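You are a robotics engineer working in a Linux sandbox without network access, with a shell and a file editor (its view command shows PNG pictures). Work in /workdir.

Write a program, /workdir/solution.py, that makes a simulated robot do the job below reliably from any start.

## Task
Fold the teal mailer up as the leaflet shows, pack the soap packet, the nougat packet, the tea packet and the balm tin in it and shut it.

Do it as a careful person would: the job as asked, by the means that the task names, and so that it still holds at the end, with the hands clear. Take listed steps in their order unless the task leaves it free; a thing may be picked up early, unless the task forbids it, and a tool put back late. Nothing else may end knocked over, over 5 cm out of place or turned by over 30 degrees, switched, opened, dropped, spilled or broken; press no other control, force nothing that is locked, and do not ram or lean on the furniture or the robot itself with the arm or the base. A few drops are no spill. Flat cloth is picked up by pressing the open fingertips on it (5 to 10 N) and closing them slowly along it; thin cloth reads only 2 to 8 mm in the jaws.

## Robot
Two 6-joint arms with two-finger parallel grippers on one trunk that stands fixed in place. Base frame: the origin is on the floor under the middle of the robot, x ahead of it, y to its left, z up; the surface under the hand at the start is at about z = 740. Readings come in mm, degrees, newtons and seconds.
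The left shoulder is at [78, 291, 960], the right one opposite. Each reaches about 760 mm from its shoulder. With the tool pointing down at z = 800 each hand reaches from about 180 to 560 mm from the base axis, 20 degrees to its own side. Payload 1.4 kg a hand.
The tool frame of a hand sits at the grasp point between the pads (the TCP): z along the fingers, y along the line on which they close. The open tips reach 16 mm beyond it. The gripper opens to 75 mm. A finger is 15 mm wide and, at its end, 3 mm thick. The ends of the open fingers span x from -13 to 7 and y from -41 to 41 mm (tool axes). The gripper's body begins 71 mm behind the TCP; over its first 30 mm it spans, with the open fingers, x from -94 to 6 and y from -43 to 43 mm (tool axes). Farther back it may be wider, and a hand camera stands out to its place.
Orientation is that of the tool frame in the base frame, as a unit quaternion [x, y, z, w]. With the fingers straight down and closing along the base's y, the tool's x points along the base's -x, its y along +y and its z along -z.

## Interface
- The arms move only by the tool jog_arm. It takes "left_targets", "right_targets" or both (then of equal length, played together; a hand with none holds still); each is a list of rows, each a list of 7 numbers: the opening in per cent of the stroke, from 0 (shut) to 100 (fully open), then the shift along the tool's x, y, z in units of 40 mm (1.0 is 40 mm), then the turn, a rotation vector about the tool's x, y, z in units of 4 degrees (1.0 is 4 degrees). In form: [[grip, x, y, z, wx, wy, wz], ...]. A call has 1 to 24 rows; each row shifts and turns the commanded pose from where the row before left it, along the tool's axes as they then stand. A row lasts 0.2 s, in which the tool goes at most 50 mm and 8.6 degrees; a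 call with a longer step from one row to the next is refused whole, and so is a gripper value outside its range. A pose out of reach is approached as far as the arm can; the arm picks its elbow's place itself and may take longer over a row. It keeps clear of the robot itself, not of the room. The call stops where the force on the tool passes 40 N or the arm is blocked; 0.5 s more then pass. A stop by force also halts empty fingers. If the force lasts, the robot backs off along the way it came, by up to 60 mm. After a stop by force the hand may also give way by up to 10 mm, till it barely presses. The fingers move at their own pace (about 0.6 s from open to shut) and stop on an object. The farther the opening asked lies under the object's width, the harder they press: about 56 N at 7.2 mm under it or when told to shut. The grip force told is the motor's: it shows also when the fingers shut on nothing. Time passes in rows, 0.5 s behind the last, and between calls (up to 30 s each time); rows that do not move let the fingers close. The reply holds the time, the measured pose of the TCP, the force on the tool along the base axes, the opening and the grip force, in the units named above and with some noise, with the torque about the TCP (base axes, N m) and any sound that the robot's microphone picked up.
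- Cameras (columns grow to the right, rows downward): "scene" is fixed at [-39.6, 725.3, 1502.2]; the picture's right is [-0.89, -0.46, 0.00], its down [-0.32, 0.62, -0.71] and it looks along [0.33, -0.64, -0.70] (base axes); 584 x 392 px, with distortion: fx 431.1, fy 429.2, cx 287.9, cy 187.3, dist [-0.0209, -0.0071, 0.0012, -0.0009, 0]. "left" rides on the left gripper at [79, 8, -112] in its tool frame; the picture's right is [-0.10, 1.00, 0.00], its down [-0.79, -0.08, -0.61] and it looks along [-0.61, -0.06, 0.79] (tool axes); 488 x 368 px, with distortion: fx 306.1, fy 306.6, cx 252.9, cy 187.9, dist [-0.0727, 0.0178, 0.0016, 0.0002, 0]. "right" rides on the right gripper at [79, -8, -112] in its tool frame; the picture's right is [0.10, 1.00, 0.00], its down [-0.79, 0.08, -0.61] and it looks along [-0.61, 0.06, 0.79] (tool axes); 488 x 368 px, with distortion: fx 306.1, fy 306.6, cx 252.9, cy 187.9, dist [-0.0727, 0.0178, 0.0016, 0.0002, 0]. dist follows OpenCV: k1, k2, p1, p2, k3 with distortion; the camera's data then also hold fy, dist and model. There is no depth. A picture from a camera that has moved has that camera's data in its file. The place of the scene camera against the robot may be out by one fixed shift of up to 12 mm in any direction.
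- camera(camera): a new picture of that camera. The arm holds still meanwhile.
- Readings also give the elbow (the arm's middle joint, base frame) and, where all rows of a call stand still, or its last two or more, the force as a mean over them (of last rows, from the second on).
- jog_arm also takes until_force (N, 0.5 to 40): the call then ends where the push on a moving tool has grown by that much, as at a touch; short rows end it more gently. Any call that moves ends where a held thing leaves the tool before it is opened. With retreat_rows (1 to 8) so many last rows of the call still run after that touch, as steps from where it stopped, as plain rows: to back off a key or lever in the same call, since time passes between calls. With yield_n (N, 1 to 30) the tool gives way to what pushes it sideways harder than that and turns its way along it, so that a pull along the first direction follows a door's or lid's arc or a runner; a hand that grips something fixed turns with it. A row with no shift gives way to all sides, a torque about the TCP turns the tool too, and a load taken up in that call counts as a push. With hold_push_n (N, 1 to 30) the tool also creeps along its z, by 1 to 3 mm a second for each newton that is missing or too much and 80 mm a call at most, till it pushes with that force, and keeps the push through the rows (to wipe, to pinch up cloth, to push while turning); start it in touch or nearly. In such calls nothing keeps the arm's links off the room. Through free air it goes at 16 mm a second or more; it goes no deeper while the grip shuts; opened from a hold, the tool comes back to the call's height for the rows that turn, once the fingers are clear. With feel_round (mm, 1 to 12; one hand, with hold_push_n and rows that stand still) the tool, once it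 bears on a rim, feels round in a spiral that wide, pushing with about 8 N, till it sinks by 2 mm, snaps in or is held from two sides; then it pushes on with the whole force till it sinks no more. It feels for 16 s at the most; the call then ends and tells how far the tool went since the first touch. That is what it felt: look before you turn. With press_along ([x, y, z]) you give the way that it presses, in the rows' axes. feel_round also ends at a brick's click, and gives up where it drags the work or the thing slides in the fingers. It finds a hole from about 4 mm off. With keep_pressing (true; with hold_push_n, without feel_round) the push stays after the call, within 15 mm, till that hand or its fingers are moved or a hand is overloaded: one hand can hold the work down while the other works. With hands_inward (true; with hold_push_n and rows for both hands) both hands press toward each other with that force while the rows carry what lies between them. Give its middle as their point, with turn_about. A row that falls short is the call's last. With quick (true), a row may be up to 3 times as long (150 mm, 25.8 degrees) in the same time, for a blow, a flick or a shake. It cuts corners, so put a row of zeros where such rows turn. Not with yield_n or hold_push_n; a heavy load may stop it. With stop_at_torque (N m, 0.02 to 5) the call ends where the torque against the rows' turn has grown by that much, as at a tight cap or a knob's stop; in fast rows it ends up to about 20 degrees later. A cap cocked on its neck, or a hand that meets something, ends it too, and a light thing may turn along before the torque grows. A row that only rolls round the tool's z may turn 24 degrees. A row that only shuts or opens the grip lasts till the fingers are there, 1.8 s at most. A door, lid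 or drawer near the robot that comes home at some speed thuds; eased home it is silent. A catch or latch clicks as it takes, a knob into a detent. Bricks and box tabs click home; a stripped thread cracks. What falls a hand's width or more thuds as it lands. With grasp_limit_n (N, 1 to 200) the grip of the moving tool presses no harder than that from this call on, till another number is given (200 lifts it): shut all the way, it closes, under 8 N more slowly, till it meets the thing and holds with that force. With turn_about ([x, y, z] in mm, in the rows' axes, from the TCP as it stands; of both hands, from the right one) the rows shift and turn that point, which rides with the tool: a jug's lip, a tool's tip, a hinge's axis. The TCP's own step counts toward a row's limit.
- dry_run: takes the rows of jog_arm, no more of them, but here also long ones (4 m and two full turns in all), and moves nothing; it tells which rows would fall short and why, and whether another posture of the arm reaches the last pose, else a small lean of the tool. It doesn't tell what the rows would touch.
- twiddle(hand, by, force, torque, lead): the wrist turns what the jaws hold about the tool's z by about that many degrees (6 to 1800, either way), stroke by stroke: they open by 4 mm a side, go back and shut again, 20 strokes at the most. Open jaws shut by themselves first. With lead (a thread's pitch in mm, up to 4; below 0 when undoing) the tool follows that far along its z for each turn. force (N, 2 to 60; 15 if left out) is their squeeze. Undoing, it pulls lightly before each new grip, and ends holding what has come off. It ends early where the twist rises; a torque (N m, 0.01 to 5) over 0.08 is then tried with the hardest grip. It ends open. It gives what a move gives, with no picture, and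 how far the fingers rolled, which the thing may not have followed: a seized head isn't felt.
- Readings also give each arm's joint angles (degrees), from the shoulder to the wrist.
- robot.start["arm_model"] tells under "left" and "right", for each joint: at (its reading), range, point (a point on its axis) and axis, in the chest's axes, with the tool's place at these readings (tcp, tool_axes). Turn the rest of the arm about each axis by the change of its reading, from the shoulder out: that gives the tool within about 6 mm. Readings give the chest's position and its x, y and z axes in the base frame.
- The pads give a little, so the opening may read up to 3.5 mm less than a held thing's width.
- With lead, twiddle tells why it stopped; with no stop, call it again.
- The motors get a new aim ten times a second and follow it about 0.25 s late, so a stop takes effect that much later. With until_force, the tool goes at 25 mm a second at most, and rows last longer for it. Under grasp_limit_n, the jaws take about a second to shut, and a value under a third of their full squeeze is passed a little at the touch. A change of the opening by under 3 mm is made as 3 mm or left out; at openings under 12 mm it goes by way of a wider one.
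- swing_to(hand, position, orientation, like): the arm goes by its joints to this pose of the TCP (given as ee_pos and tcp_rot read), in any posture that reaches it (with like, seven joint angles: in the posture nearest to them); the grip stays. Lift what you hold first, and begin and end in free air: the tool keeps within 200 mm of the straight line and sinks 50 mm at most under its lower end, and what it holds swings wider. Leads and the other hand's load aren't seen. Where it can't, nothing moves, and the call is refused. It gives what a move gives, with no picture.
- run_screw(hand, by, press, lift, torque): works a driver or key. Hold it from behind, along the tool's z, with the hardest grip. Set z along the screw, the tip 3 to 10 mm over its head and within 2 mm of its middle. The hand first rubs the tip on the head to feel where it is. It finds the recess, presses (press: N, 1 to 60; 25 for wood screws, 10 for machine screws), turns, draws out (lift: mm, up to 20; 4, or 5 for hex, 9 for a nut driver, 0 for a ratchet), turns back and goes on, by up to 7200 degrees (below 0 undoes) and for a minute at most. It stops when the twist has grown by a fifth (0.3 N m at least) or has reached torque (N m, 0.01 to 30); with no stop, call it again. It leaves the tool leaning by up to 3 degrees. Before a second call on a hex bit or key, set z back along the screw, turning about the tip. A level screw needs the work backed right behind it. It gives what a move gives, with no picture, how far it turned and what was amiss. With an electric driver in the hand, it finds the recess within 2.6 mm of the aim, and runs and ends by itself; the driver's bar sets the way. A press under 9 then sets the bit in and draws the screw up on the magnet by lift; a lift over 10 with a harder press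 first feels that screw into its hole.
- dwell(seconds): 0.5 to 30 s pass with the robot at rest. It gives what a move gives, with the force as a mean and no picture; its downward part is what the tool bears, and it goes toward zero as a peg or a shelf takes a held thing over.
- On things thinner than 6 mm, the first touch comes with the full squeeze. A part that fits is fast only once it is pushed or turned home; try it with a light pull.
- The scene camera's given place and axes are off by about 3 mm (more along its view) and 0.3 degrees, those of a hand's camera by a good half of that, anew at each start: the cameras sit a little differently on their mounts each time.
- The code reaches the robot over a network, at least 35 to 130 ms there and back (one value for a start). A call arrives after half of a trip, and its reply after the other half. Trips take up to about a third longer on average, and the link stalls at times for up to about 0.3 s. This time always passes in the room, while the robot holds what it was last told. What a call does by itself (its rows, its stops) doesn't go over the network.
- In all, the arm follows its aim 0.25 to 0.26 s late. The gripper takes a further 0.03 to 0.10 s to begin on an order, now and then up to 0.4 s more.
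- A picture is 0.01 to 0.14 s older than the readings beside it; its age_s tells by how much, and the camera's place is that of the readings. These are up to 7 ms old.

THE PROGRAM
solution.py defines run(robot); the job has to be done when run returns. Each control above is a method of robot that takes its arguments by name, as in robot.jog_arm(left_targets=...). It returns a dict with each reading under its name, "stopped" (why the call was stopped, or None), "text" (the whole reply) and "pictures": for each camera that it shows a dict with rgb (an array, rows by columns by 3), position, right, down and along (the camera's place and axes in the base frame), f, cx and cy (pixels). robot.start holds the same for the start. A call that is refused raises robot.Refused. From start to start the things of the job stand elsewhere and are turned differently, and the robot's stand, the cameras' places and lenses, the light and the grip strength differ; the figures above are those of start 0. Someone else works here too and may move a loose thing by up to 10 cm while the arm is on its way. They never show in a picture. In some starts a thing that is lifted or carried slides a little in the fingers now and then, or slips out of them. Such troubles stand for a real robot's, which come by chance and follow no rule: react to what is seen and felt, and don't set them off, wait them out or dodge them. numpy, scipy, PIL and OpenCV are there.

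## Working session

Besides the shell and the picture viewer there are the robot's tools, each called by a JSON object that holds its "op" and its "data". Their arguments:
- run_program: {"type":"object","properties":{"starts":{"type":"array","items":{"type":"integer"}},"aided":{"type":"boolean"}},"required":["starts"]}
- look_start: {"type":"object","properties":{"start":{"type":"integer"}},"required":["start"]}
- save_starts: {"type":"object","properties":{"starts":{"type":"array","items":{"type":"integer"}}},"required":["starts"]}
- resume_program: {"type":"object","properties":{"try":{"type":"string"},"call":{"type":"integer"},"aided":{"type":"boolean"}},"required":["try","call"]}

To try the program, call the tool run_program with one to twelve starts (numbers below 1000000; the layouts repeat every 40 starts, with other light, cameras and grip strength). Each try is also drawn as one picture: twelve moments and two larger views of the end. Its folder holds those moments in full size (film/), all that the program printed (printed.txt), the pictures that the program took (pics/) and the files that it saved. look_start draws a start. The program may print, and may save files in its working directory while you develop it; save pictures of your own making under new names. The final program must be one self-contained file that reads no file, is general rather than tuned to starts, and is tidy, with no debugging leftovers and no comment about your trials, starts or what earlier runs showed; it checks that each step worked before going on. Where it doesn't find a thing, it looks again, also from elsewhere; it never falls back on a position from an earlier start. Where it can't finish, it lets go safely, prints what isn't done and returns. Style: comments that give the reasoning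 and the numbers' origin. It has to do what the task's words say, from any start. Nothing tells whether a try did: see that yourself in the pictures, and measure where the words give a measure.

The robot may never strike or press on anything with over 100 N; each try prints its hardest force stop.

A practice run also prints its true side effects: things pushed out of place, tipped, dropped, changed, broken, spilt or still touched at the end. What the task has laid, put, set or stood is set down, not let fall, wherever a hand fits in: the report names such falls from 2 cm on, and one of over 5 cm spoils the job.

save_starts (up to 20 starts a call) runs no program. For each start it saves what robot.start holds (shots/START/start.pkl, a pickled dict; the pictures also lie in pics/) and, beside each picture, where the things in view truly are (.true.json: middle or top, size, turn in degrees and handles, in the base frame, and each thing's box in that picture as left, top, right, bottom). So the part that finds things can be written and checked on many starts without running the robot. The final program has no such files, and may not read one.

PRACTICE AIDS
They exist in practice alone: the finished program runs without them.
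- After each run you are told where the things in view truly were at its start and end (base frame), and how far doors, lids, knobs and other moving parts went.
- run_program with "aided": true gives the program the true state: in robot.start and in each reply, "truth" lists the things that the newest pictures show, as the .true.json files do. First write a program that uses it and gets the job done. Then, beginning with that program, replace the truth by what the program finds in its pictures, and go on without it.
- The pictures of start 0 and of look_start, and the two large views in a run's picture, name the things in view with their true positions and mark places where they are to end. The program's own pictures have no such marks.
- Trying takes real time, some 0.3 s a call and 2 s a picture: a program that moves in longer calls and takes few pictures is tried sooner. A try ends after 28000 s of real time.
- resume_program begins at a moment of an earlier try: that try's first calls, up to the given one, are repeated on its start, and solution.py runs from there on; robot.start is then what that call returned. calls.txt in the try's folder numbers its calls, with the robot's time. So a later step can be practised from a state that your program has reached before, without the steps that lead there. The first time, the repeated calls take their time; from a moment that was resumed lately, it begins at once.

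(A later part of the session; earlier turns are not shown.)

```bash
cd /workdir && ls && wc -l src/*.py && cat src/g_walls.py
```

```text
FB.py
HI.py
K.sh
L.sh
LK.py
S.py
SQ.sh
T.py
__pycache__
all40.png
bak
build.py
cal0.pkl
cal0.py
cal1.py
cam.py
chk.py
coll.npy
collset.pkl
dev.py
dry.pkl
e1.py
e10.py
e11.py
e12.py
e13.py
e14.py
e15.py
e16.py
e17.py
e2.py
e3.py
e4.py
e5.py
e6.py
e7.py
e8.py
e9.py
ed.py
ev.py
exp.py
exp1.py
fit0.py
fitbody.py
fitcoll.py
fitcoll2.py
full.sh
geo0.py
go.sh
kin.py
last.sh
lay.py
lib.py
lint.py
logs.sh
m.png
mg.sh
mont.py
mont2.py
o38.py
off.py
peek.sh
pics
q.py
q10.py
q11.py
q12.py
q2.py
q3.py
q4.py
q5.py
q6.py
q7.py
q8.py
q9.py
rect.py
runs
shots
simshove.py
solution.py
src
start0
steps.py
stiff.py
sv.py
sweep.py
t1.py
t10.py
t11.py
t12.py
t13.py
t14.py
t15.py
t16.py
t17.py
t18.py
t19.py
t2.py
t20.py
t21.py
t22.py
t23.py
t24.py
t25.py
t26.py
t27.py
t3.py
t30.py
t31.py
t32.py
t33.py
t34.py
t35.py
t4.py
t5.py
t6.py
t60.py
t61.py
t62.py
t7.py
t8.py
t9.py
tabcmp.py
tabs.py
tabs_new.pkl
tabs_old.pkl
tmp.png
top.png
top38.py
tr.py
truepose.npy
two.py
v
   145 src/a_geom.py
   389 src/b_arm.py
   106 src/c_view.py
   134 src/d_blank.py
    95 src/e_model.py
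   153 src/ea_table.py
   184 src/f_fold.py
   296 src/g_walls.py
   163 src/h_lid.py
   397 src/i_things.py
   168 src/ia_shove.py
   279 src/j_job.py
    30 src/k_run.py
  2539 total
# ----------------------------------------------------------------- the tray

BESIDE_LID = (115, 45, 232), hand_down(180, 35, 180)    # above the corner of the standing lid
# The measured angles to which the long walls spring back after being drawn upright, and after
# a push on an ear. The card keeps to them within 1.5 degrees, which is finer than a picture tells.
RAISED, LEANING = {"front": 83.0, "back": 81.0}, {"front": 76.0, "back": 72.0}


def rolled_hand(roll, pitch=0.0, toward=180.0):
    """Jaws along the box's x and the gripper's back to the lid; the fingertips are pitched toward
    the lid, which keeps the body off it, and then swung by `roll` toward the middle of the box."""
    return rz(toward - 180) @ ry(roll) @ hand_down(90, pitch, 90)


class Builder(Folder):
    """The steps done with the front wall toward the robot. Each hand works on its own side;
    figures are given for the right one and mirrored for the left."""

    def take_lid(self, hand):
        """Grip the standing lid by its top and draw it upright, wherever it leaned before."""
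        rig, rot = self.rig, hand_down(180, 45, 180)
        grasp = self.own(hand, apply(panel_poses(self.angles)["lid"], (35, 216, 0)), rot)
        rig.travel({hand: self.own(hand, *BESIDE_LID)}, {hand: STROKE})
        rig.move(hand, grasp @ pose((0, 0, -60)), grasp, pace=15)
        rig.grip(hand, 0)
        note('gripped', rig.gap(hand))
        if rig.gap(hand) < 1:
            raise Trouble("the jaws missed the lid")
        rig.move(hand, self.own(hand, (35, 58, 160), rot), pace=12)
        self.rests["back"] = RAISED["back"]
        note('upright')

    def leave_lid(self, hand):
        """Open and back away along the fingers, as the lid springs back."""
        rig = self.rig
        rig.grip(hand, STROKE)
        rig.move(hand, rig.aim[hand] @ pose((0, 0, -60)), self.own(hand, *BESIDE_LID), pace=20)
        note('put')

    def carry(self, hand, goal, lift=35.0):
        """Lift the blank by its standing lid and set it down at `goal`."""
        rig, start = self.rig, self.box
        self.take_lid(hand)
        grasp = inv(start) @ rig.aim[hand]
        # It is turned before it goes forward, so that its side wall swings clear of the leaflet.
        way = [pose(blend(start, goal, moved)[:3, 3] + UP * lift, blend(start, goal, turned)[:3, :3]) @ grasp
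               for moved, turned in ((0, 0), (0, 0.33), (0.35, 0.67), (1, 1))]
        rig.move(hand, *way, pace=12, spin=4)
        rig.settle(hand, way[-1])
        self.box = goal
        note('carried')
        rig.move(hand, shifted(rig.aim[hand], UP * -lift), pace=8)
        self.leave_lid(hand)

    def stand_by(self, hand, rot, opening):
        """Turn the hand where it can't touch the standing lid."""
        self.rig.travel({hand: self.own(hand, (200, -70, 150), rot)}, {hand: opening})

    def pin(self, hand, point=(0, 1), gap=44.0, pitch=42.0, tilt=0.0, heading=178.0):
        """Press the floor down from the side. Two spread fingertips also keep it from turning."""
        rot, (x, y) = rx(tilt) @ hand_down(heading, pitch, heading), point
        self.stand_by(hand, rot, gap)
        self.rig.move(hand, self.own(hand, (x + 60, -12, 100), rot), self.own(hand, (x + 10, y / 2, 50), rot))
        self.press(hand, self.own(hand, (x, y, CARD + 5), rot), 28)
        note('pin', self.tip(hand), self.rig.force(hand))

    def pin_upright(self, hand):
        """Press the floor down from above, clear of a raised side wall."""
        rot = rolled_hand(10, 30)
        self.stand_by(hand, rot, 0)
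        self.rig.move(hand, self.own(hand, (10, -30, 125), rot), self.own(hand, (10, -5, 45), rot))
        self.press(hand, self.own(hand, (10, 0, CARD + 4), rot), 18)
        note('pin', self.tip(hand), self.rig.force(hand))

    def unpin(self, hand):
        """Come out of the tray from a pin, over the side wall."""
        rig = self.rig
        rig.play({hand: [rig.aim[hand]] * 2})
        legs = (10, -5, 50), (40, -15, 95), (170, -50, 120)
        rig.move(hand, *(shifted(rig.aim[hand], self.way(hand, by)) for by in legs), pace=30)

    def front_wall(self, hand, bend=140.0):
        """Get a fingertip under the prised front wall, beside its thumb notch, and bend it far over."""
        rig, x, gap = self.rig, 18, 30
        front = Crease(x, -56.4, 90, 58.2)

        def mark(point, lean):
            return self.own(hand, point, rx(lean) @ hand_down(180, 42, 180), gap / 2)

        scoop = [mark((x, -126, 50), 30), mark((x, -124, 18), 33), mark((x, -122, 10), 35), mark((x, -103, 10), 35)]
        sweep = [(mark(front.arc(47, a), 40), self.way(hand, front.normal(a))) for a in np.linspace(24, bend, 15)]
        self.pin(other(hand), (22, 20), 0, 47, 10, 180)
        rig.travel({hand: scoop[0]}, {hand: gap})
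        rig.move(hand, scoop[1], pace=20)
        rig.move(hand, *scoop[2:], pace=5)
        note('under', self.tip(hand, -rig.arms[hand].side * gap / 2))
        push, _ = rig.drive(hand, sweep, 1.5, 10, -rig.arms[hand].side * gap / 2)
        note("held")
        rig.robot.dwell(seconds=8)
        rig.back_off(hand, [p for p, _ in sweep[-3:-9:-2]] + [mark((x + 20, -95, 90), 30)], push)
        self.unpin(other(hand))
        note('off')

    def ear(self, hand, end, bend=140.0):
        """Swing the ear of the back (end = 1) or front wall (-1) into the box, and tell whether it went.
        It is pushed low at first, or its wall would lean in and the ear would jam on the card below."""
        rig = self.rig

        def mark(radius, angle, behind):
            x = radius * cosd(angle) + behind * sind(angle)
            y = behind * cosd(angle) - radius * sind(angle)
            toward = np.interp(angle, (0, 90, 140), (154, 152, 142) if end > 0 else (160, 155, 155))
            return self.own(hand, (95 + x, end * (57 + y), np.interp(angle, (30, 100), (20, 32))),
                            rolled_hand(52, 0, toward))

        start = [mark(75, 0, 28 if end > 0 else 45), mark(39, 0, 33 if end > 0 else 30)]
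        sweep = [(mark(39, a, np.interp(a, (100, 140), (9, 5))), self.way(hand, (-sind(a), -end * cosd(a), 0)))
                 for a in np.linspace(0, bend, 11)]
        rig.travel({hand: shifted(start[0], UP * 50)}, {hand: 0})
        rig.move(hand, *start, pace=20)
        push, share = rig.drive(hand, sweep, 0.5, 5)
        note("held", round(share, 2))
        rig.robot.dwell(seconds=4)
        back = [sweep[max(round(share * len(sweep)) - i, 0)][0] for i in (3, 5)]
        rig.back_off(hand, back + [shifted(back[-1], self.way(hand, (60, 0, 50)))], push)
        wall = "back" if end > 0 else "front"
        self.rests[wall] = LEANING[wall]
        note('off')
        return share > 0.8

    def prise_side(self, hand):
        side = 1 if hand == RIGHT else -1
        return self.prise(hand, [Crease(163 * side, 3, 90 + 90 * side, 54)], (25, 18, 32))

    def square(self, hand):
        """Lay the fingers' slanted backs on the tops of two ears and draw them together. That holds the mailer
        down, and the long walls at 82 to 91 degrees: at less an ear is in the way of a side wall's top, at more
        a wall's corner. The fingers stick where they land, so they close by as much as the walls' tops lean out."""
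        rig, rot = self.rig, rx(-0.5) @ hand_down(3, 41, 183)
        front, back = (58 * cosd(self.rests[wall]) for wall in ("front", "back"))
        # The more the walls lean, the farther to the front the hand stays, as the lid could topple the back wall.
        gap, shut, middle = 74, 76 - front - back, (back - front) / 2 - (back + front) / 6
        self.stand_by(hand, rot, gap)
        rig.move(hand, self.own(hand, (80, -5, 125), rot))
        y = middle
        for _ in range(3):
            self.press(hand, self.own(hand, (80, y, 64), rot), 20)
            note('rails', self.tip(hand))
            # The soft arm may skid sideways as it bears down, and the two walls sway along.
            skid = self.tip(hand)[1] - middle
            if abs(skid) < 5:
                break
            self.rise(hand, 15)
            y -= 0.7 * skid
        else:
            raise Trouble("the fingers won't stay on the ears")
        rows = [self.own(hand, p, rot) for p in np.linspace((80, y, 64), (80, y - middle - 3.5, 58), 8)]
        rig.play({hand: rows}, {hand: np.linspace(gap, shut, 8)}, {hand: [-22 * UP]})
        note('square', self.tip(hand))
        rig.play({hand: rows[-1:] * 2}, {hand: shut + 3.3}, {hand: [-22 * UP]})
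        note('eased', self.tip(hand))
        self.rests.update(RAISED)

    def free_outer(self, hand):
        """Bend both ears far in: once the long walls stand, ears that gape hold the outer wall down."""
        rig, rot = self.rig, hand_down(178, 36, 178)
        self.stand_by(hand, rot, 62)
        rig.move(hand, self.own(hand, (150, 0, 115), rot), self.own(hand, (148, 0, 46), rot), pace=20)
        rig.move(hand, self.own(hand, (126, 0, 41), rot), pace=6)
        rig.play({hand: [rig.aim[hand]] * 3}, {hand: [52, 43, 34]})
        inside = self.own(hand, (48, 0, 33), rot)
        rig.move(hand, self.own(hand, (105, 0, 36), rot), inside, pace=6)
        rig.settle(hand, inside, most=10)
        note('ears in', self.tip(hand))
        rig.play({hand: [rig.aim[hand]] * 16}, {hand: [42, 50, 58, 66]})
        note('spread', self.tip(hand))
        rig.move(hand, self.own(hand, (55, 0, 80), rot), self.own(hand, (100, -20, 140), rot), pace=10)
        note('off')

    def side_pose(self, hand, x, z, gap, roll):
        """The hand astride a side wall, with its outer fingertip at x, z."""
        return self.own(hand, (x, -10, z), rolled_hand(roll, 32), -gap / 2)

    def side_path(self, hand, keys, pace):
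        """Go through side poses, each given as x, z, opening and roll."""
        keys = np.array(keys, float)
        rows = [keys[0]]
        for a, b in zip(keys, keys[1:]):
            count = int(np.ceil(np.abs(b - a).max() / pace))
            rows += [a + (b - a) * (i + 1) / count for i in range(count)]
        self.rig.play({hand: [self.side_pose(hand, *row) for row in rows]}, {hand: [row[2] for row in rows]})
        note('   ', keys[-1], self.tip(hand, self.rig.arms[hand].side * self.rig.gap(hand) / 2).round(), self.rig.gap(hand))

    def outer_wall(self, hand):
        """Get under the prised inner wall, and stand the outer wall up by it. The steeper the inner wall
        is, and the more often it has slipped off the finger, the farther in that has to go."""
        radius = 104 - min(0.6 * max(self.angles[hand + " inner"] - 20, 0) + 5 * self.misses, 18)
        self.rig.travel({hand: self.side_pose(hand, 236, 60, 0, 54)}, {hand: 0})
        self.side_path(hand, [(236, 60, 0, 54), (234, 14, 0, 54)], 15)
        self.side_path(hand, [(234, 14, 0, 54), (230, 5, 0, 54), (102 + radius, 5, 0, 54)], 5)
        # Along this arc the flap doesn't slide on the finger, and the lowest crease has the most leverage.
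        arc = [(101 + radius * cosd(a), radius * sind(a), 0, 54) for a in np.linspace(3, 100, 10)]
        self.side_path(hand, arc, 8)
        self.side_path(hand, arc[:-5:-1] + [(190, 70, 0, 54)], 15)

    def crease_top(self, hand, outer=33.0, short=5.0):
        """The wall's top is a strip 7 mm wide between two creases, and a push would bend only the prised
        one. So the jaws clamp that one flat and turn about the other."""
        rig = self.rig
        axis = np.array([98.3 + 58 * cosd(outer), -10, CARD / 2 + 58 * sind(outer)])

        def mark(angle):
            return self.own(hand, axis + short * ry(-outer - angle)[:, 0], rolled_hand(90 - outer - angle, 32))

        def turns(*angles):
            """Jaws that have caught both creases raise the whole wall, which drags the tips off the axis."""
            rig.move(hand, *(shifted(mark(a), lead) for a in np.linspace(*angles, 6)[1:]), spin=5)
            off = np.linalg.norm(apply(rig.where(hand), (0, 0, TIP)) - apply(mark(angles[1]), (0, 0, TIP)))
            note('  off axis', round(off))
            return off < 22     # a crease that gives ends within 10 mm, one that doesn't at 30 to 40

        start = shifted(mark(18), self.way(hand, 70 * ry(-outer - 15)[:, 0]))
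        rig.travel({hand: start}, {hand: 68})
        rig.play({hand: rig.steps(start, [mark(18)], 12)}, {hand: [68, 68, 68, 62, 56, 50]})
        for _ in range(2):
            rig.settle(hand, mark(18), most=10)
            lead = rig.aim[hand][:3, 3] - mark(18)[:3, 3]
            rig.play({hand: [rig.aim[hand]] * 7}, {hand: 0}, grasp_limit_n=30)
            note('clamped', rig.gap(hand), self.tip(hand))
            if rig.gap(hand) < CARD / 2:
                raise Trouble("the jaws missed a side wall")
            if all(turns(a, a + 20) for a in (17, 37, 57, 77)):
                break
            rig.move(hand, shifted(mark(18), lead), spin=5)
            short += 4
            rig.play({hand: [rig.aim[hand]] * 4 + [mark(18)] * 3}, {hand: 30})
        else:
            raise Trouble("a side wall's top won't bend")
        rig.robot.dwell(seconds=25)
        note('turned', rig.gap(hand), self.tip(hand))
        rig.move(hand, *(mark(a) for a in np.linspace(97, 58, 8)))
        rig.grip(hand, 30, grasp_limit_n=200)
        rig.move(hand, shifted(mark(64), self.way(hand, 70 * ry(-outer - 64)[:, 0])), pace=20)
        note('off')

    def inner_wall(self, hand):
        """Roll the inner wall over the ears and pinch it against the outer wall."""
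        rig = self.rig
        rig.travel({hand: self.side_pose(hand, 215, 95, 36, 40)}, {hand: 36})
        self.side_path(hand, [(215, 95, 36, 40), (200, 36, 36, 54), (175, 33, 36, 54)], 15)
        # The upper finger pushes, on a path that would slide it toward the wall's free edge:
        # its friction then straightens the inner crease and leaves the bend to the other.
        keys = [(156, 39, 36, 54), (134, 48, 36, 52), (115, 52, 36, 45), (102, 54, 36, 30), (102, 49, 36, 15),
                (102, 40, 33, 5), (101, 28, 29, 0), (101, 17, 27, 0)]
        rig.track(hand, [(self.side_pose(hand, *key), key[2]) for key in keys])
        note('down', self.tip(hand, rig.arms[hand].side * rig.gap(hand) / 2))
        # The tabs jam on the floor unless the inner finger lifts them, which a small roll does.
        for roll in (0, 4, 8):
            rig.play({hand: [self.side_pose(hand, 100, 16, 10, roll)] * (3 if roll else 6)}, {hand: 0})
            note('pinched', roll, rig.gap(hand), self.tip(hand))
            if rig.gap(hand) < 12.5:    # both walls with an ear between them are 10 mm thick
                break

    def draw_tabs(self, hand):
        """A light pinch sliding down the wall draws the tabs into their slots. True if they click."""
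        rig, clicks = self.rig, self.rig.clicks
        self.side_path(hand, [(101.5, 16, 13, 0), (101.5, 30, 13, 0)], 5)
        rig.play({hand: [self.side_pose(hand, 100, 30, 10, -1)] * 4}, {hand: 0})
        note('again', rig.gap(hand))
        rig.play({hand: [rig.aim[hand]] * 3}, grasp_limit_n=4)
        rows = [self.side_pose(hand, 100, z, 10, roll) for z, roll in zip(np.linspace(29, 11, 12), (0, -2, -2, 0) * 3)]
        rig.play({hand: rows}, pushes={hand: [(0, 0, -f) for f in (2, 4, 6)]})
        note('slid', self.tip(hand), rig.gap(hand))
        rig.play({hand: [self.side_pose(hand, 100, 14, 10, 0)] * 2}, grasp_limit_n=200)
        return rig.clicks > clicks

    def leave_wall(self, hand):
        """Open slowly, so that a wall that isn't locked doesn't snap back, and go up."""
        self.rig.play({hand: [self.rig.aim[hand]] * 4}, {hand: [13, 16, 22, 30]})
        self.rise(hand, 60)
        note('off')

    def seat(self, hand):
        """Press a side wall's top with the fingers' backs: its tabs click home, and the box is held."""
        rig, rot = self.rig, hand_down(3, 41, 183)
        self.stand_by(hand, rot, 45)
        rig.move(hand, self.own(hand, (130, 0, 90), rot), self.own(hand, (75, 0, 85), rot), pace=20)
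        self.press(hand, self.own(hand, (75, 0, 66), rot), 16)
        note('seat', self.tip(hand))

    def lift_off(self, hand):
        """Drop the push, rise above the walls and go to the hand's own side."""
        rig = self.rig
        rot, (x, y, _) = self.box[:3, :3].T @ rig.aim[hand][:3, :3], apply(inv(self.box) @ rig.aim[hand], (0, 0, TIP))
        rig.play({hand: [rig.aim[hand]] * 2})
        rig.move(hand, self.at((x, y - 10, 125), rot), self.at((-200 * rig.arms[hand].side, -70, 150), rot), pace=30)
```

```bash
cd /workdir && cat src/j_job.py src/k_run.py
```

```text
# ------------------------------------------------------------------ the job

# Hand poses (x, y on the hand's own side, z, heading, lean, direction of the lean) that differ
# enough in every joint to tell the joints' offsets apart, each with the blank in view.
CALIBRATION = [(300, 120, 930, -30, -10, -30), (330, 0, 860, -100, 0, 0), (400, 60, 840, 20, 10, 0),
               (330, 60, 830, -70, 25, -90), (260, 0, 850, -40, 15, 90), (420, -40, 870, -50, 20, -40)]


class Job(Shover):
    """The steps of the job, each with the check that it has worked."""

    # The creases that are untouched or locked. Left free, they would take up errors of the fit.
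    fixed = frozenset(name for name in HINGES if name.split()[-1] in ("lid", "wing", "ear"))
    creased = ()    # the sides on which the wall's top has been creased

    def find_blank(self):
        """Search the whole table for the flat blank, first in the pictures that the last reply holds."""
        rig = self.rig
        views = [View(data, name) for name, data in rig.reading["pictures"].items()]
        for _ in range(4):
            if len(views) == 3:
                self.box, share = search_blank(views)
                note('blank', self.box[:2, 3], round(yaw_of(self.box)), round(share, 2))
                if share > 0.5:
                    return
            self.park(*HANDS)
            views = [rig.look(h) for h in HANDS] + [rig.picture("scene")]
        raise Trouble("the flat mailer isn't to be seen")

    def calibrate(self):
        """Learn where the hands truly are, with the flat blank as the target."""
        rig = self.rig
        for _ in range(3):
            self.find_blank()
            self.stow(*HANDS)
            middle, sightings = apply(self.box, (0, 55, 0)), []
            for hand in HANDS:
                side = rig.arms[hand].side
                for x, y, z, heading, lean, toward in CALIBRATION:
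                    wish = np.array([x + np.clip(middle[0] - 388, -20, 50), max(y + 0.7 * middle[1] * side, -70), z])
                    spots = (pose((wish + share * ((340, 200, z) - wish)) * (1, side, 1),
                                  hand_down(heading * side, lean, toward * side)) for share in np.arange(0, 1, 0.15))
                    spot = next((s for s in spots if rig.ease(hand, [s]) > 1), None)
                    if spot is not None:
                        rig.travel({hand: spot}, {hand: STROKE})
                        view = rig.look(hand)
                        fit = fit_camera(view, inv(self.box) @ view.place)
                        if fit:
                            sightings.append((view, *fit))
                self.stow(hand)
            counts = [sum(s[0].name == hand for s in sightings) for hand in HANDS]
            if min(counts) >= 4:
                self.box, misfit = calibrate(rig, sightings, self.box)
                note('calibrated', counts, round(misfit, 2), self.box[:2, 3], round(yaw_of(self.box), 1))
                if misfit < 1.5:
                    return
            note('again', counts)
        raise Trouble("the hand cameras' pictures of the mailer don't agree")

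    def see(self, *doubtful, hoped=None):
        """Measure the mailer's pose and angles, from either side and from either front corner.
        Angles that are only hoped for have to explain the pictures better than those known."""
        rig, views = self.rig, []
        middle = apply(self.box, (0, 50 * cosd(min(self.angles["back"], 90)), 20))
        for x, y in ((np.clip(middle[0], 380, 440), 220), (300, 190)):
            try:
                rig.travel({h: gaze((x, y * rig.arms[h].side, 1010), middle) for h in HANDS},
                           {h: STROKE for h in HANDS})
            except Trouble as trouble:
                note('TROUBLE see', trouble)
                self.withdraw()
            views += [rig.look(h) for h in HANDS]
        before = self.box, dict(self.angles)
        self.fixed -= set(doubtful)
        guesses = [self.angles] + ([{**self.angles, **hoped}] if hoped else [])
        for radius in (0, 200):
            fits = [fit_mailer(views, self.box, guess, doubtful, self.fixed, radius) for guess in guesses]
            box, angles, (agreement, _) = max(fits, key=lambda fit: np.prod(fit[2]))
            # With the packed things and the shade inside, a true fit still has a mean vote of a half.
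            if agreement > (0.35 if radius else 0.43):
                self.box, self.angles = box, angles
                seen(self, views, before, doubtful, agreement)
                return
            note('LOST', agreement)
            views.append(rig.picture("scene"))
        raise Trouble("the mailer isn't to be seen where it was")

    def fold(self, name, least, step, tries=4):
        """Repeat a step until a crease is seen to stay folded by so many degrees."""
        def attempt():
            step()
            self.angles[name] = max(self.angles[name], least + 8)
            self.misses += 1

        self.misses = 0
        self.persist(f"the {name} won't stay folded", attempt, lambda: self.angles[name] > least,
                     lambda: self.see(name), tries)

    def prise_up(self, name, step):
        """Repeat a prising until the flap has stayed between the fingers to the end of the roll, or is seen
        to stand high enough for a finger to get under it. A try that slips gives the next a better hold."""
        kept = []

        def attempt():
            kept.append(step())
            self.angles[name] = max(self.angles[name], 22.0 if kept[-1] else 10.0)

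        self.persist(f"the {name} flap won't lift off the table", attempt,
                     lambda: any(kept) or self.angles[name] > 21, lambda: self.see(name), tries=6)

    def lid_hand(self):
        """The hand on the side that the lid is on, or that the mailer has to be turned away from."""
        return LEFT if self.box[1, 1] > 0 else RIGHT

    def stand_back_wall(self):
        """The front wall is prised now too, while the blank lies across the table and a hand can get at it."""
        hand = self.lid_hand()
        if self.angles["back"] < 20:
            self.prise_up("front", lambda: self.prise_front(other(hand)))
            self.prise_up("tuck", lambda: self.prise_tuck(hand))
        self.fold("back", 72, lambda: self.back_wall(hand))

    def face_robot(self):
        """Have the mailer stand where every later step is in reach of its hand."""
        # The arms manage all of them between 430 and 460 mm ahead and within 20 mm of the middle.
        goal = flat_pose(np.clip(self.table.far - 125, 438, 445), 0, -90)

        def in_place():
            x, y, _ = self.box[:3, 3] - goal[:3, 3]
            return -10 < x < 13 and abs(y) < 20 and abs(yaw_of(self.box) + 90) < 4.5

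        def step():
            if self.angles["front"] > 60:
                hand = LEFT if self.box[1, 3] > 0 else RIGHT
                self.stow(other(hand))
                self.take_front(hand, shifted(goal, (-3, 0, 0)))
                self.let_go(hand)
            else:
                self.stow(other(self.lid_hand()))
                self.carry(self.lid_hand(), goal)

        self.persist("the mailer won't stand facing the robot", step, in_place, self.see)

    def stand_front_wall(self):
        """The side flaps are prised first, as the standing front wall would be in the gripper's way."""
        for hand in HANDS:
            self.face_robot()
            self.prise_up(hand + " inner", lambda: self.prise_side(hand))
        self.face_robot()
        self.fold("front", 70, lambda: self.front_wall(LEFT))

    def fold_ears(self):
        for hand in HANDS:
            ears = {f"{hand} back ear": 1, f"{hand} front ear": -1}

            def step():
                self.face_robot()
                self.pin(other(hand))
                self.stand_by(hand, rolled_hand(52, 0, 160), 0)
                for name, end in ears.items():
                    if self.angles[name] < 60:
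                        self.angles[name] = 78.0 if self.ear(hand, end) else 15.0
                self.stand_by(hand, rolled_hand(52, 0, 160), 0)
                self.unpin(other(hand))

            self.persist(f"the {hand} ears won't stay folded", step,
                         lambda: min(self.angles[name] for name in ears) >= 60, lambda: self.see(*ears))

    def stand_outer_walls(self):
        for hand in (RIGHT, LEFT):
            def step():
                self.stand_by(hand, rolled_hand(54, 32), 0)
                self.pin(LEFT) if hand == RIGHT else self.pin_upright(RIGHT)
                self.outer_wall(hand)
                self.stand_by(hand, rolled_hand(54, 32), 0)
                self.unpin(LEFT) if hand == RIGHT else self.lift_off(RIGHT)

            self.face_robot()
            self.fold(hand + " outer", 30, step)

    def hold_upright(self, holder):
        """Hold the mailer down with its long walls upright; a locked side wall keeps them so by itself."""
        if holder + " outer" in self.fixed:
            return self.seat(holder)
        self.pin_upright(other(holder))
        self.square(holder)
        self.lift_off(other(holder))

    def stand_wall_again(self, hand):
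        """As the long walls come upright, their ears may lay an outer wall down again."""
        self.face_robot()
        self.hold_upright(other(hand))
        self.free_outer(hand)
        self.stand_by(hand, rolled_hand(54, 32), 27)
        self.outer_wall(hand)
        self.stand_by(hand, rolled_hand(54, 32), 0)
        self.lift_off(other(hand))

    def lock_side_wall(self, hand):
        """Fold an inner wall down until its tabs hold, which shows in the outer wall staying upright."""
        parts = [f"{hand} {part}" for part in ("outer", "top", "inner", "front ear", "back ear")] + ["front", "back"]

        def step():
            self.fold(hand + " outer", 25, lambda: self.stand_wall_again(hand))
            self.face_robot()
            self.hold_upright(other(hand))
            if hand not in self.creased:
                self.crease_top(hand)
                self.creased += (hand,)
            self.inner_wall(hand)
            # These are the angles to which the wall springs back if its tabs don't hold.
            self.angles.update(zip(parts, (50.0, 40.0, 70.0)))
            for _ in range(7):
                if self.draw_tabs(hand):
                    break
            self.leave_wall(hand)
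            self.seat(hand)
            self.lift_off(other(hand))
            self.lift_off(hand)

        def look():
            self.see(*sorted({"left outer", "right outer"} - self.fixed), hoped=dict.fromkeys(parts, 90.0))

        self.persist(f"the {hand} side wall won't lock", step, lambda: self.angles[hand + " outer"] > 84, look, tries=4)
        self.angles.update(dict.fromkeys(parts, 89.5))
        self.fixed = self.fixed - {"lid"} | set(parts)

    def lock_side_walls(self):
        self.lock_side_wall(RIGHT)
        self.lock_side_wall(LEFT)

    def pack_all(self):
        """Pack the back row first, and go on until all four things are seen in the tray."""
        things = sorted(self.things, key=lambda t: list(SLOTS).index(t.name))
        packed = set()

        def step():
            for thing in things:
                if thing.name not in packed:
                    self.face_robot()
                    self.pack(thing)
                    self.see()

        def all_in():
            self.face_robot()
            packed.clear()
            packed.update(self.look_inside())
            return len(packed) == len(things)

        self.persist("not all things are in the mailer", step, all_in, self.see, tries=6)

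    def fold_wings(self):
        for hand in (RIGHT, LEFT):
            def step():
                self.hold_front(other(hand))
                self.wing(hand)
                self.let_go(other(hand))

            self.face_robot()
            self.fold(hand + " wing", 84, step)

    def close_lid(self):
        def bend_tuck():
            self.face_robot()
            self.hold_front(RIGHT)
            self.tuck(LEFT)
            self.let_go(RIGHT)

        def shut():
            self.face_robot()
            self.shut(LEFT)

        self.fold("tuck", 50, bend_tuck)
        self.fold("lid", 81, shut)
        heights = [np.inf]
        # A shut lid's top is 60 mm high, and a tip that presses reads some millimetres lower than it is, as the
        # arm gives. So a reading of 60 or more means that the lid stands proud.
        self.persist("the lid won't go home", lambda: heights.append(self.press_home(LEFT)),
                     lambda: heights[-1] < 60 and self.angles["lid"] > 85, lambda: self.see("lid"), tries=3)
def run(robot):
    """Do the job; if a step can't be done, let go and tell what is left."""
    job = Job(Rig(robot))
    steps = [("find the mailer", job.calibrate),
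             ("move the things out of the way", job.clear_table),
             ("lay the blank ready", job.line_up),
             ("measure it again", job.calibrate),
             ("stand the back wall up", job.stand_back_wall),
             ("stand the front wall up", job.stand_front_wall),
             ("fold the ears in", job.fold_ears),
             ("stand the outer side walls up", job.stand_outer_walls),
             ("lock the inner walls", job.lock_side_walls),
             ("pack the four things", job.pack_all),
             ("fold the lid's wings", job.fold_wings),
             ("shut the lid", job.close_lid)]
    for index, (_, step) in enumerate(steps):
        # Each step skips what is done already, so after a new look it can be begun a second time.
        for again in (False, True):
            try:
                if again and any(job.angles.values()):
                    job.see()
                step()
                break
            except Exception as fault:      # whatever has gone wrong, the hands have to let go
                why = str(fault)
                job.withdraw()
        else:
            print(f"Stopped because {why}. Not done: {', '.join(what for what, _ in steps[index:])}.")
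            return
    print("The mailer is folded, packed and shut.")
```

```bash
cd /workdir && cat src/h_lid.py
```

```text
# ------------------------------------------------------------------ the lid

class Closer(Builder):
    """The steps on the lid, once the tray stands."""

    @staticmethod
    def lid_pose(lid, tuck=0.0, panel="tuck"):
        return panel_poses({"back": 89.0, "lid": lid, "tuck": tuck})[panel]

    def take_front(self, hand, goal):
        """Grip the front wall, where neither the packed things nor the lid are in the way,
        draw it upright, and slide the mailer to `goal`."""
        rig, rot = self.rig, hand_down(180, 40, 180)
        self.stand_by(hand, rot, 36)
        grasp = self.own(hand, (42, -58 - 45 * cosd(self.angles["front"]), 39), rot)
        rig.move(hand, shifted(grasp, self.way(hand, (30, 0, 55))), pace=30)
        rig.move(hand, grasp, pace=10)
        rig.grip(hand, 0)
        if not 1 < rig.gap(hand) < 8:
            raise Trouble("the jaws missed the front wall")
        self.box = goal
        grasp = self.own(hand, (42, -57, 40), rot)
        rig.move(hand, grasp, pace=5, spin=2)
        rig.settle(hand, grasp, most=15)
        self.rests["front"] = RAISED["front"]
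        note('dragged', self.tip(hand))

    def hold_front(self, hand):
        """Press the tray down by its front wall, so that work on the lid can't tip it."""
        self.take_front(hand, self.box)
        self.rig.play({hand: [self.rig.aim[hand]] * 4}, pushes={hand: [-force * UP for force in (4, 8, 12)]})
        note('front', self.rig.gap(hand), self.tip(hand))

    def let_go(self, hand):
        """Leave the front wall."""
        rig = self.rig
        rig.play({hand: [rig.aim[hand]] * 2})
        rig.grip(hand, 36)
        rig.move(hand, *(shifted(rig.aim[hand], self.way(hand, by)) for by in ((25, 0, 50), (170, -20, 110))), pace=25)

    def bend(self, hand, panel, point, rot, stages, lid=0.0, hold=0.5):
        """Take a flap of the lid by its faces and turn it about its crease through (lid, flap) angles.
        A push would only lean the lid over; a grip that turns puts next to no force on it."""
        rig, back = self.rig, pose((0, 0, -65))

        def place(lean, angle):
            return panel_poses({"back": 89.0, "lid": lid + lean, panel: angle})[panel]

        upright = place(-lid, 0)
        grasp = inv(upright) @ inv(self.box) @ self.own(hand, apply(upright, (*point, CARD / 2)), rot)
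        first, peak, rest = ([self.box @ place(*key) @ grasp for key in np.linspace(a, b, 12)]
                             for a, b in zip(stages[:1] + stages, stages))
        rig.travel({hand: first[0] @ back}, {hand: 70})
        rig.move(hand, first[0], pace=12)
        rig.grip(hand, 0)
        note('gripped', rig.gap(hand))
        rig.move(hand, *peak, spin=4.5)
        rig.robot.dwell(seconds=hold)
        note('bent', self.tip(hand), apply(inv(self.box) @ peak[-1], (0, 0, TIP)))
        rig.move(hand, *rest)
        rig.grip(hand, 24)
        rig.move(hand, rest[-1] @ back, pace=20)
        note('off')

    def wing(self, hand):
        """Folded nearly flat between the jaws, a wing springs back to just over a right angle."""
        rig, rot = self.rig, hand_down(180, 70, 180)

        def go(keys, pace):
            """Keys are the fingertips' x, and the y of the one before the lid and of the one behind it."""
            rows, gaps = [], []
            for a, b in zip(keys, keys[1:]):
                count = int(np.ceil(np.abs(np.subtract(b, a)).max() / pace))
                for x, near, far in np.linspace(a, b, count + 1)[1:]:
                    rows.append(self.own(hand, (x, (near + far) / 2, 112), rot))
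                    gaps.append(far - near)
            rig.play({hand: rows + rows[-1:] * 2}, {hand: gaps})
            note('   ', np.round(keys[-1]), self.tip(hand), rig.gap(hand))

        self.stand_by(hand, hand_down(180, 48, 180), 70)
        self.bend(hand, hand + " wing", (87.2 + 29, 114.6 + 60), hand_down(180, 48, 180), [(0, 0), (0, 110), (0, 58)])
        rig.move(hand, self.own(hand, (165, 45, 135), hand_down(180, 60, 180)), self.own(hand, (140, 56, 112), rot),
                 pace=25, opening=58)
        go([(140, 27, 85), (76, 27, 85)], 6)
        go([(76, 27, 85), (70, 28, 63), (38, 28, 61)], 5)
        go([(38, 28, 61), (38, 45, 58), (38, 55, 55)], 3)
        rig.robot.dwell(seconds=6)
        note('flat',rig.gap(hand),rig.reading[hand+'_grasp_force'])
        go([(38, 53, 56), (38, 42, 58), (42, 39, 59), (68, 39, 59), (85, 31, 63), (125, 31, 63)], 6)
        rig.move(hand, self.own(hand, (170, 20, 150), hand_down(180, 55, 180)), pace=25)
        note('off')

    def tuck(self, hand):
        """Crease the tuck beforehand; fresh card is so stiff that a push on it would open the lid instead."""
        self.bend(hand, "tuck", (48, 224.3 + 22), hand_down(180, 70, 180), [(0, 12), (-9, 94), (0, 56)], hold=20)

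    def astride(self, hand, lid, tuck, gap=None, pitch=None):
        """The pose with one fingertip on the lid and one on the tuck, and the opening for it.
        The farther out the tuck is pushed, the less the lid gives way; but that finger
        has to stay above the front wall."""
        upper = apply(self.lid_pose(lid, panel="lid"), (-15, 224.3 - 22, -2))
        reach = min(41.0, 109.7 * cosd(lid) - 7)
        span = upper - apply(self.lid_pose(lid, tuck), (-15, 224.3 + reach, -1))
        gap = np.linalg.norm(span) if gap is None else gap
        pitch = np.degrees(np.arctan2(span[2], span[1])) if pitch is None else pitch
        return self.own(hand, upper, rx(pitch) @ hand_down(180, 38, 180), -gap / 2), gap

    def hold_rim(self, hand):
        """Press on a side wall's top from outside, where the lid and its wing can pass the finger."""
        rig, rot = self.rig, rolled_hand(42)
        self.stand_by(hand, rot, 0)
        for x in (90, 87.5, 85):
            above = self.own(hand, (x, -8, 73), rot)
            rig.move(hand, self.own(hand, (115, -10, 95), rot), above, pace=25)
            rig.settle(hand, above, most=8)
            spot = shifted(rig.aim[hand], UP * -10)
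            # A light press first tells whether the fingertip has caught the strip, which is only 7 mm wide.
            self.press(hand, spot, 10)
            note('rim0', self.tip(hand), rig.force(hand))
            if self.tip(hand)[2] > 47:
                rig.play({hand: [spot] * 5}, pushes={hand: [-force * UP for force in (15, 20, 24, 28)]})
                note('rim', self.tip(hand), rig.force(hand))
                if self.tip(hand)[2] > 35:
                    return
            rig.aim[hand] = rig.where(hand)
            self.rise(hand, 85 - self.tip(hand)[2])
        raise Trouble("the finger won't stay on the side wall")

    def shut(self, hand):
        """Push the lid half way down from behind, and squeeze the tuck beyond a right angle so that its edge
        passes inside the front wall. From 78 degrees on that wall guides it, and one finger does the rest."""
        rig = self.rig
        self.hold_rim(other(hand))

        def go(*keys):
            rig.track(hand, [self.astride(hand, *key) for key in keys])

        behind = shifted(self.astride(hand, 0, 0, 0, 15)[0], self.way(hand, (0, 28, 0)))
        self.stand_by(hand, rx(15) @ hand_down(180, 38, 180), 0)
        rig.move(hand, *(shifted(behind, self.way(hand, by)) for by in ((150, -30, 0), (120, 0, 0))), behind, pace=25)
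        go((0, 0, 0, 15), (15, 0, 0, 10), (30, 0, 0, 0), (40, 0, 0, -10), (48, 0, 0, -10),
           (48, 60), (48, 72), (48, 84), (48, 95), (49, 105), (50, 115), (56, 115), (62, 114), (68, 112), (73, 110),
           (78, 106))
        self.lift_off(other(hand))
        rows = [self.astride(hand, lid, 0, 45, 6)[0] for lid in np.r_[78:92:2, 91, 91]]
        rig.play({hand: rows}, {hand: 45}, {hand: [(*self.way(hand, (0, -1, -force)), 22 * rig.arms[hand].side)
                                                   for force in (3, 4, 5, 6, 8, 10)]})
        note('pressed', rig.force(hand), self.tip(hand, 22 * rig.arms[hand].side))
        self.rise(hand)
        note('done')

    def press_home(self, hand):
        """The tuck rubs on the front wall, so the last millimetres take a firm push close behind it.
        Gives the height that the fingertip reads while it bears on the lid."""
        rot, force = hand_down(180, 15, 180), 24
        self.stow(other(hand))
        self.rig.travel({hand: self.own(hand, (0, -38, 125), rot)}, {hand: 0})
        self.press(hand, self.own(hand, (0, -38, 62), rot), force)
        height = self.tip(hand)[2]
        note('home', self.tip(hand), self.rig.force(hand), round(height, 1))
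        self.rise(hand)
        note('off')
        return height
```

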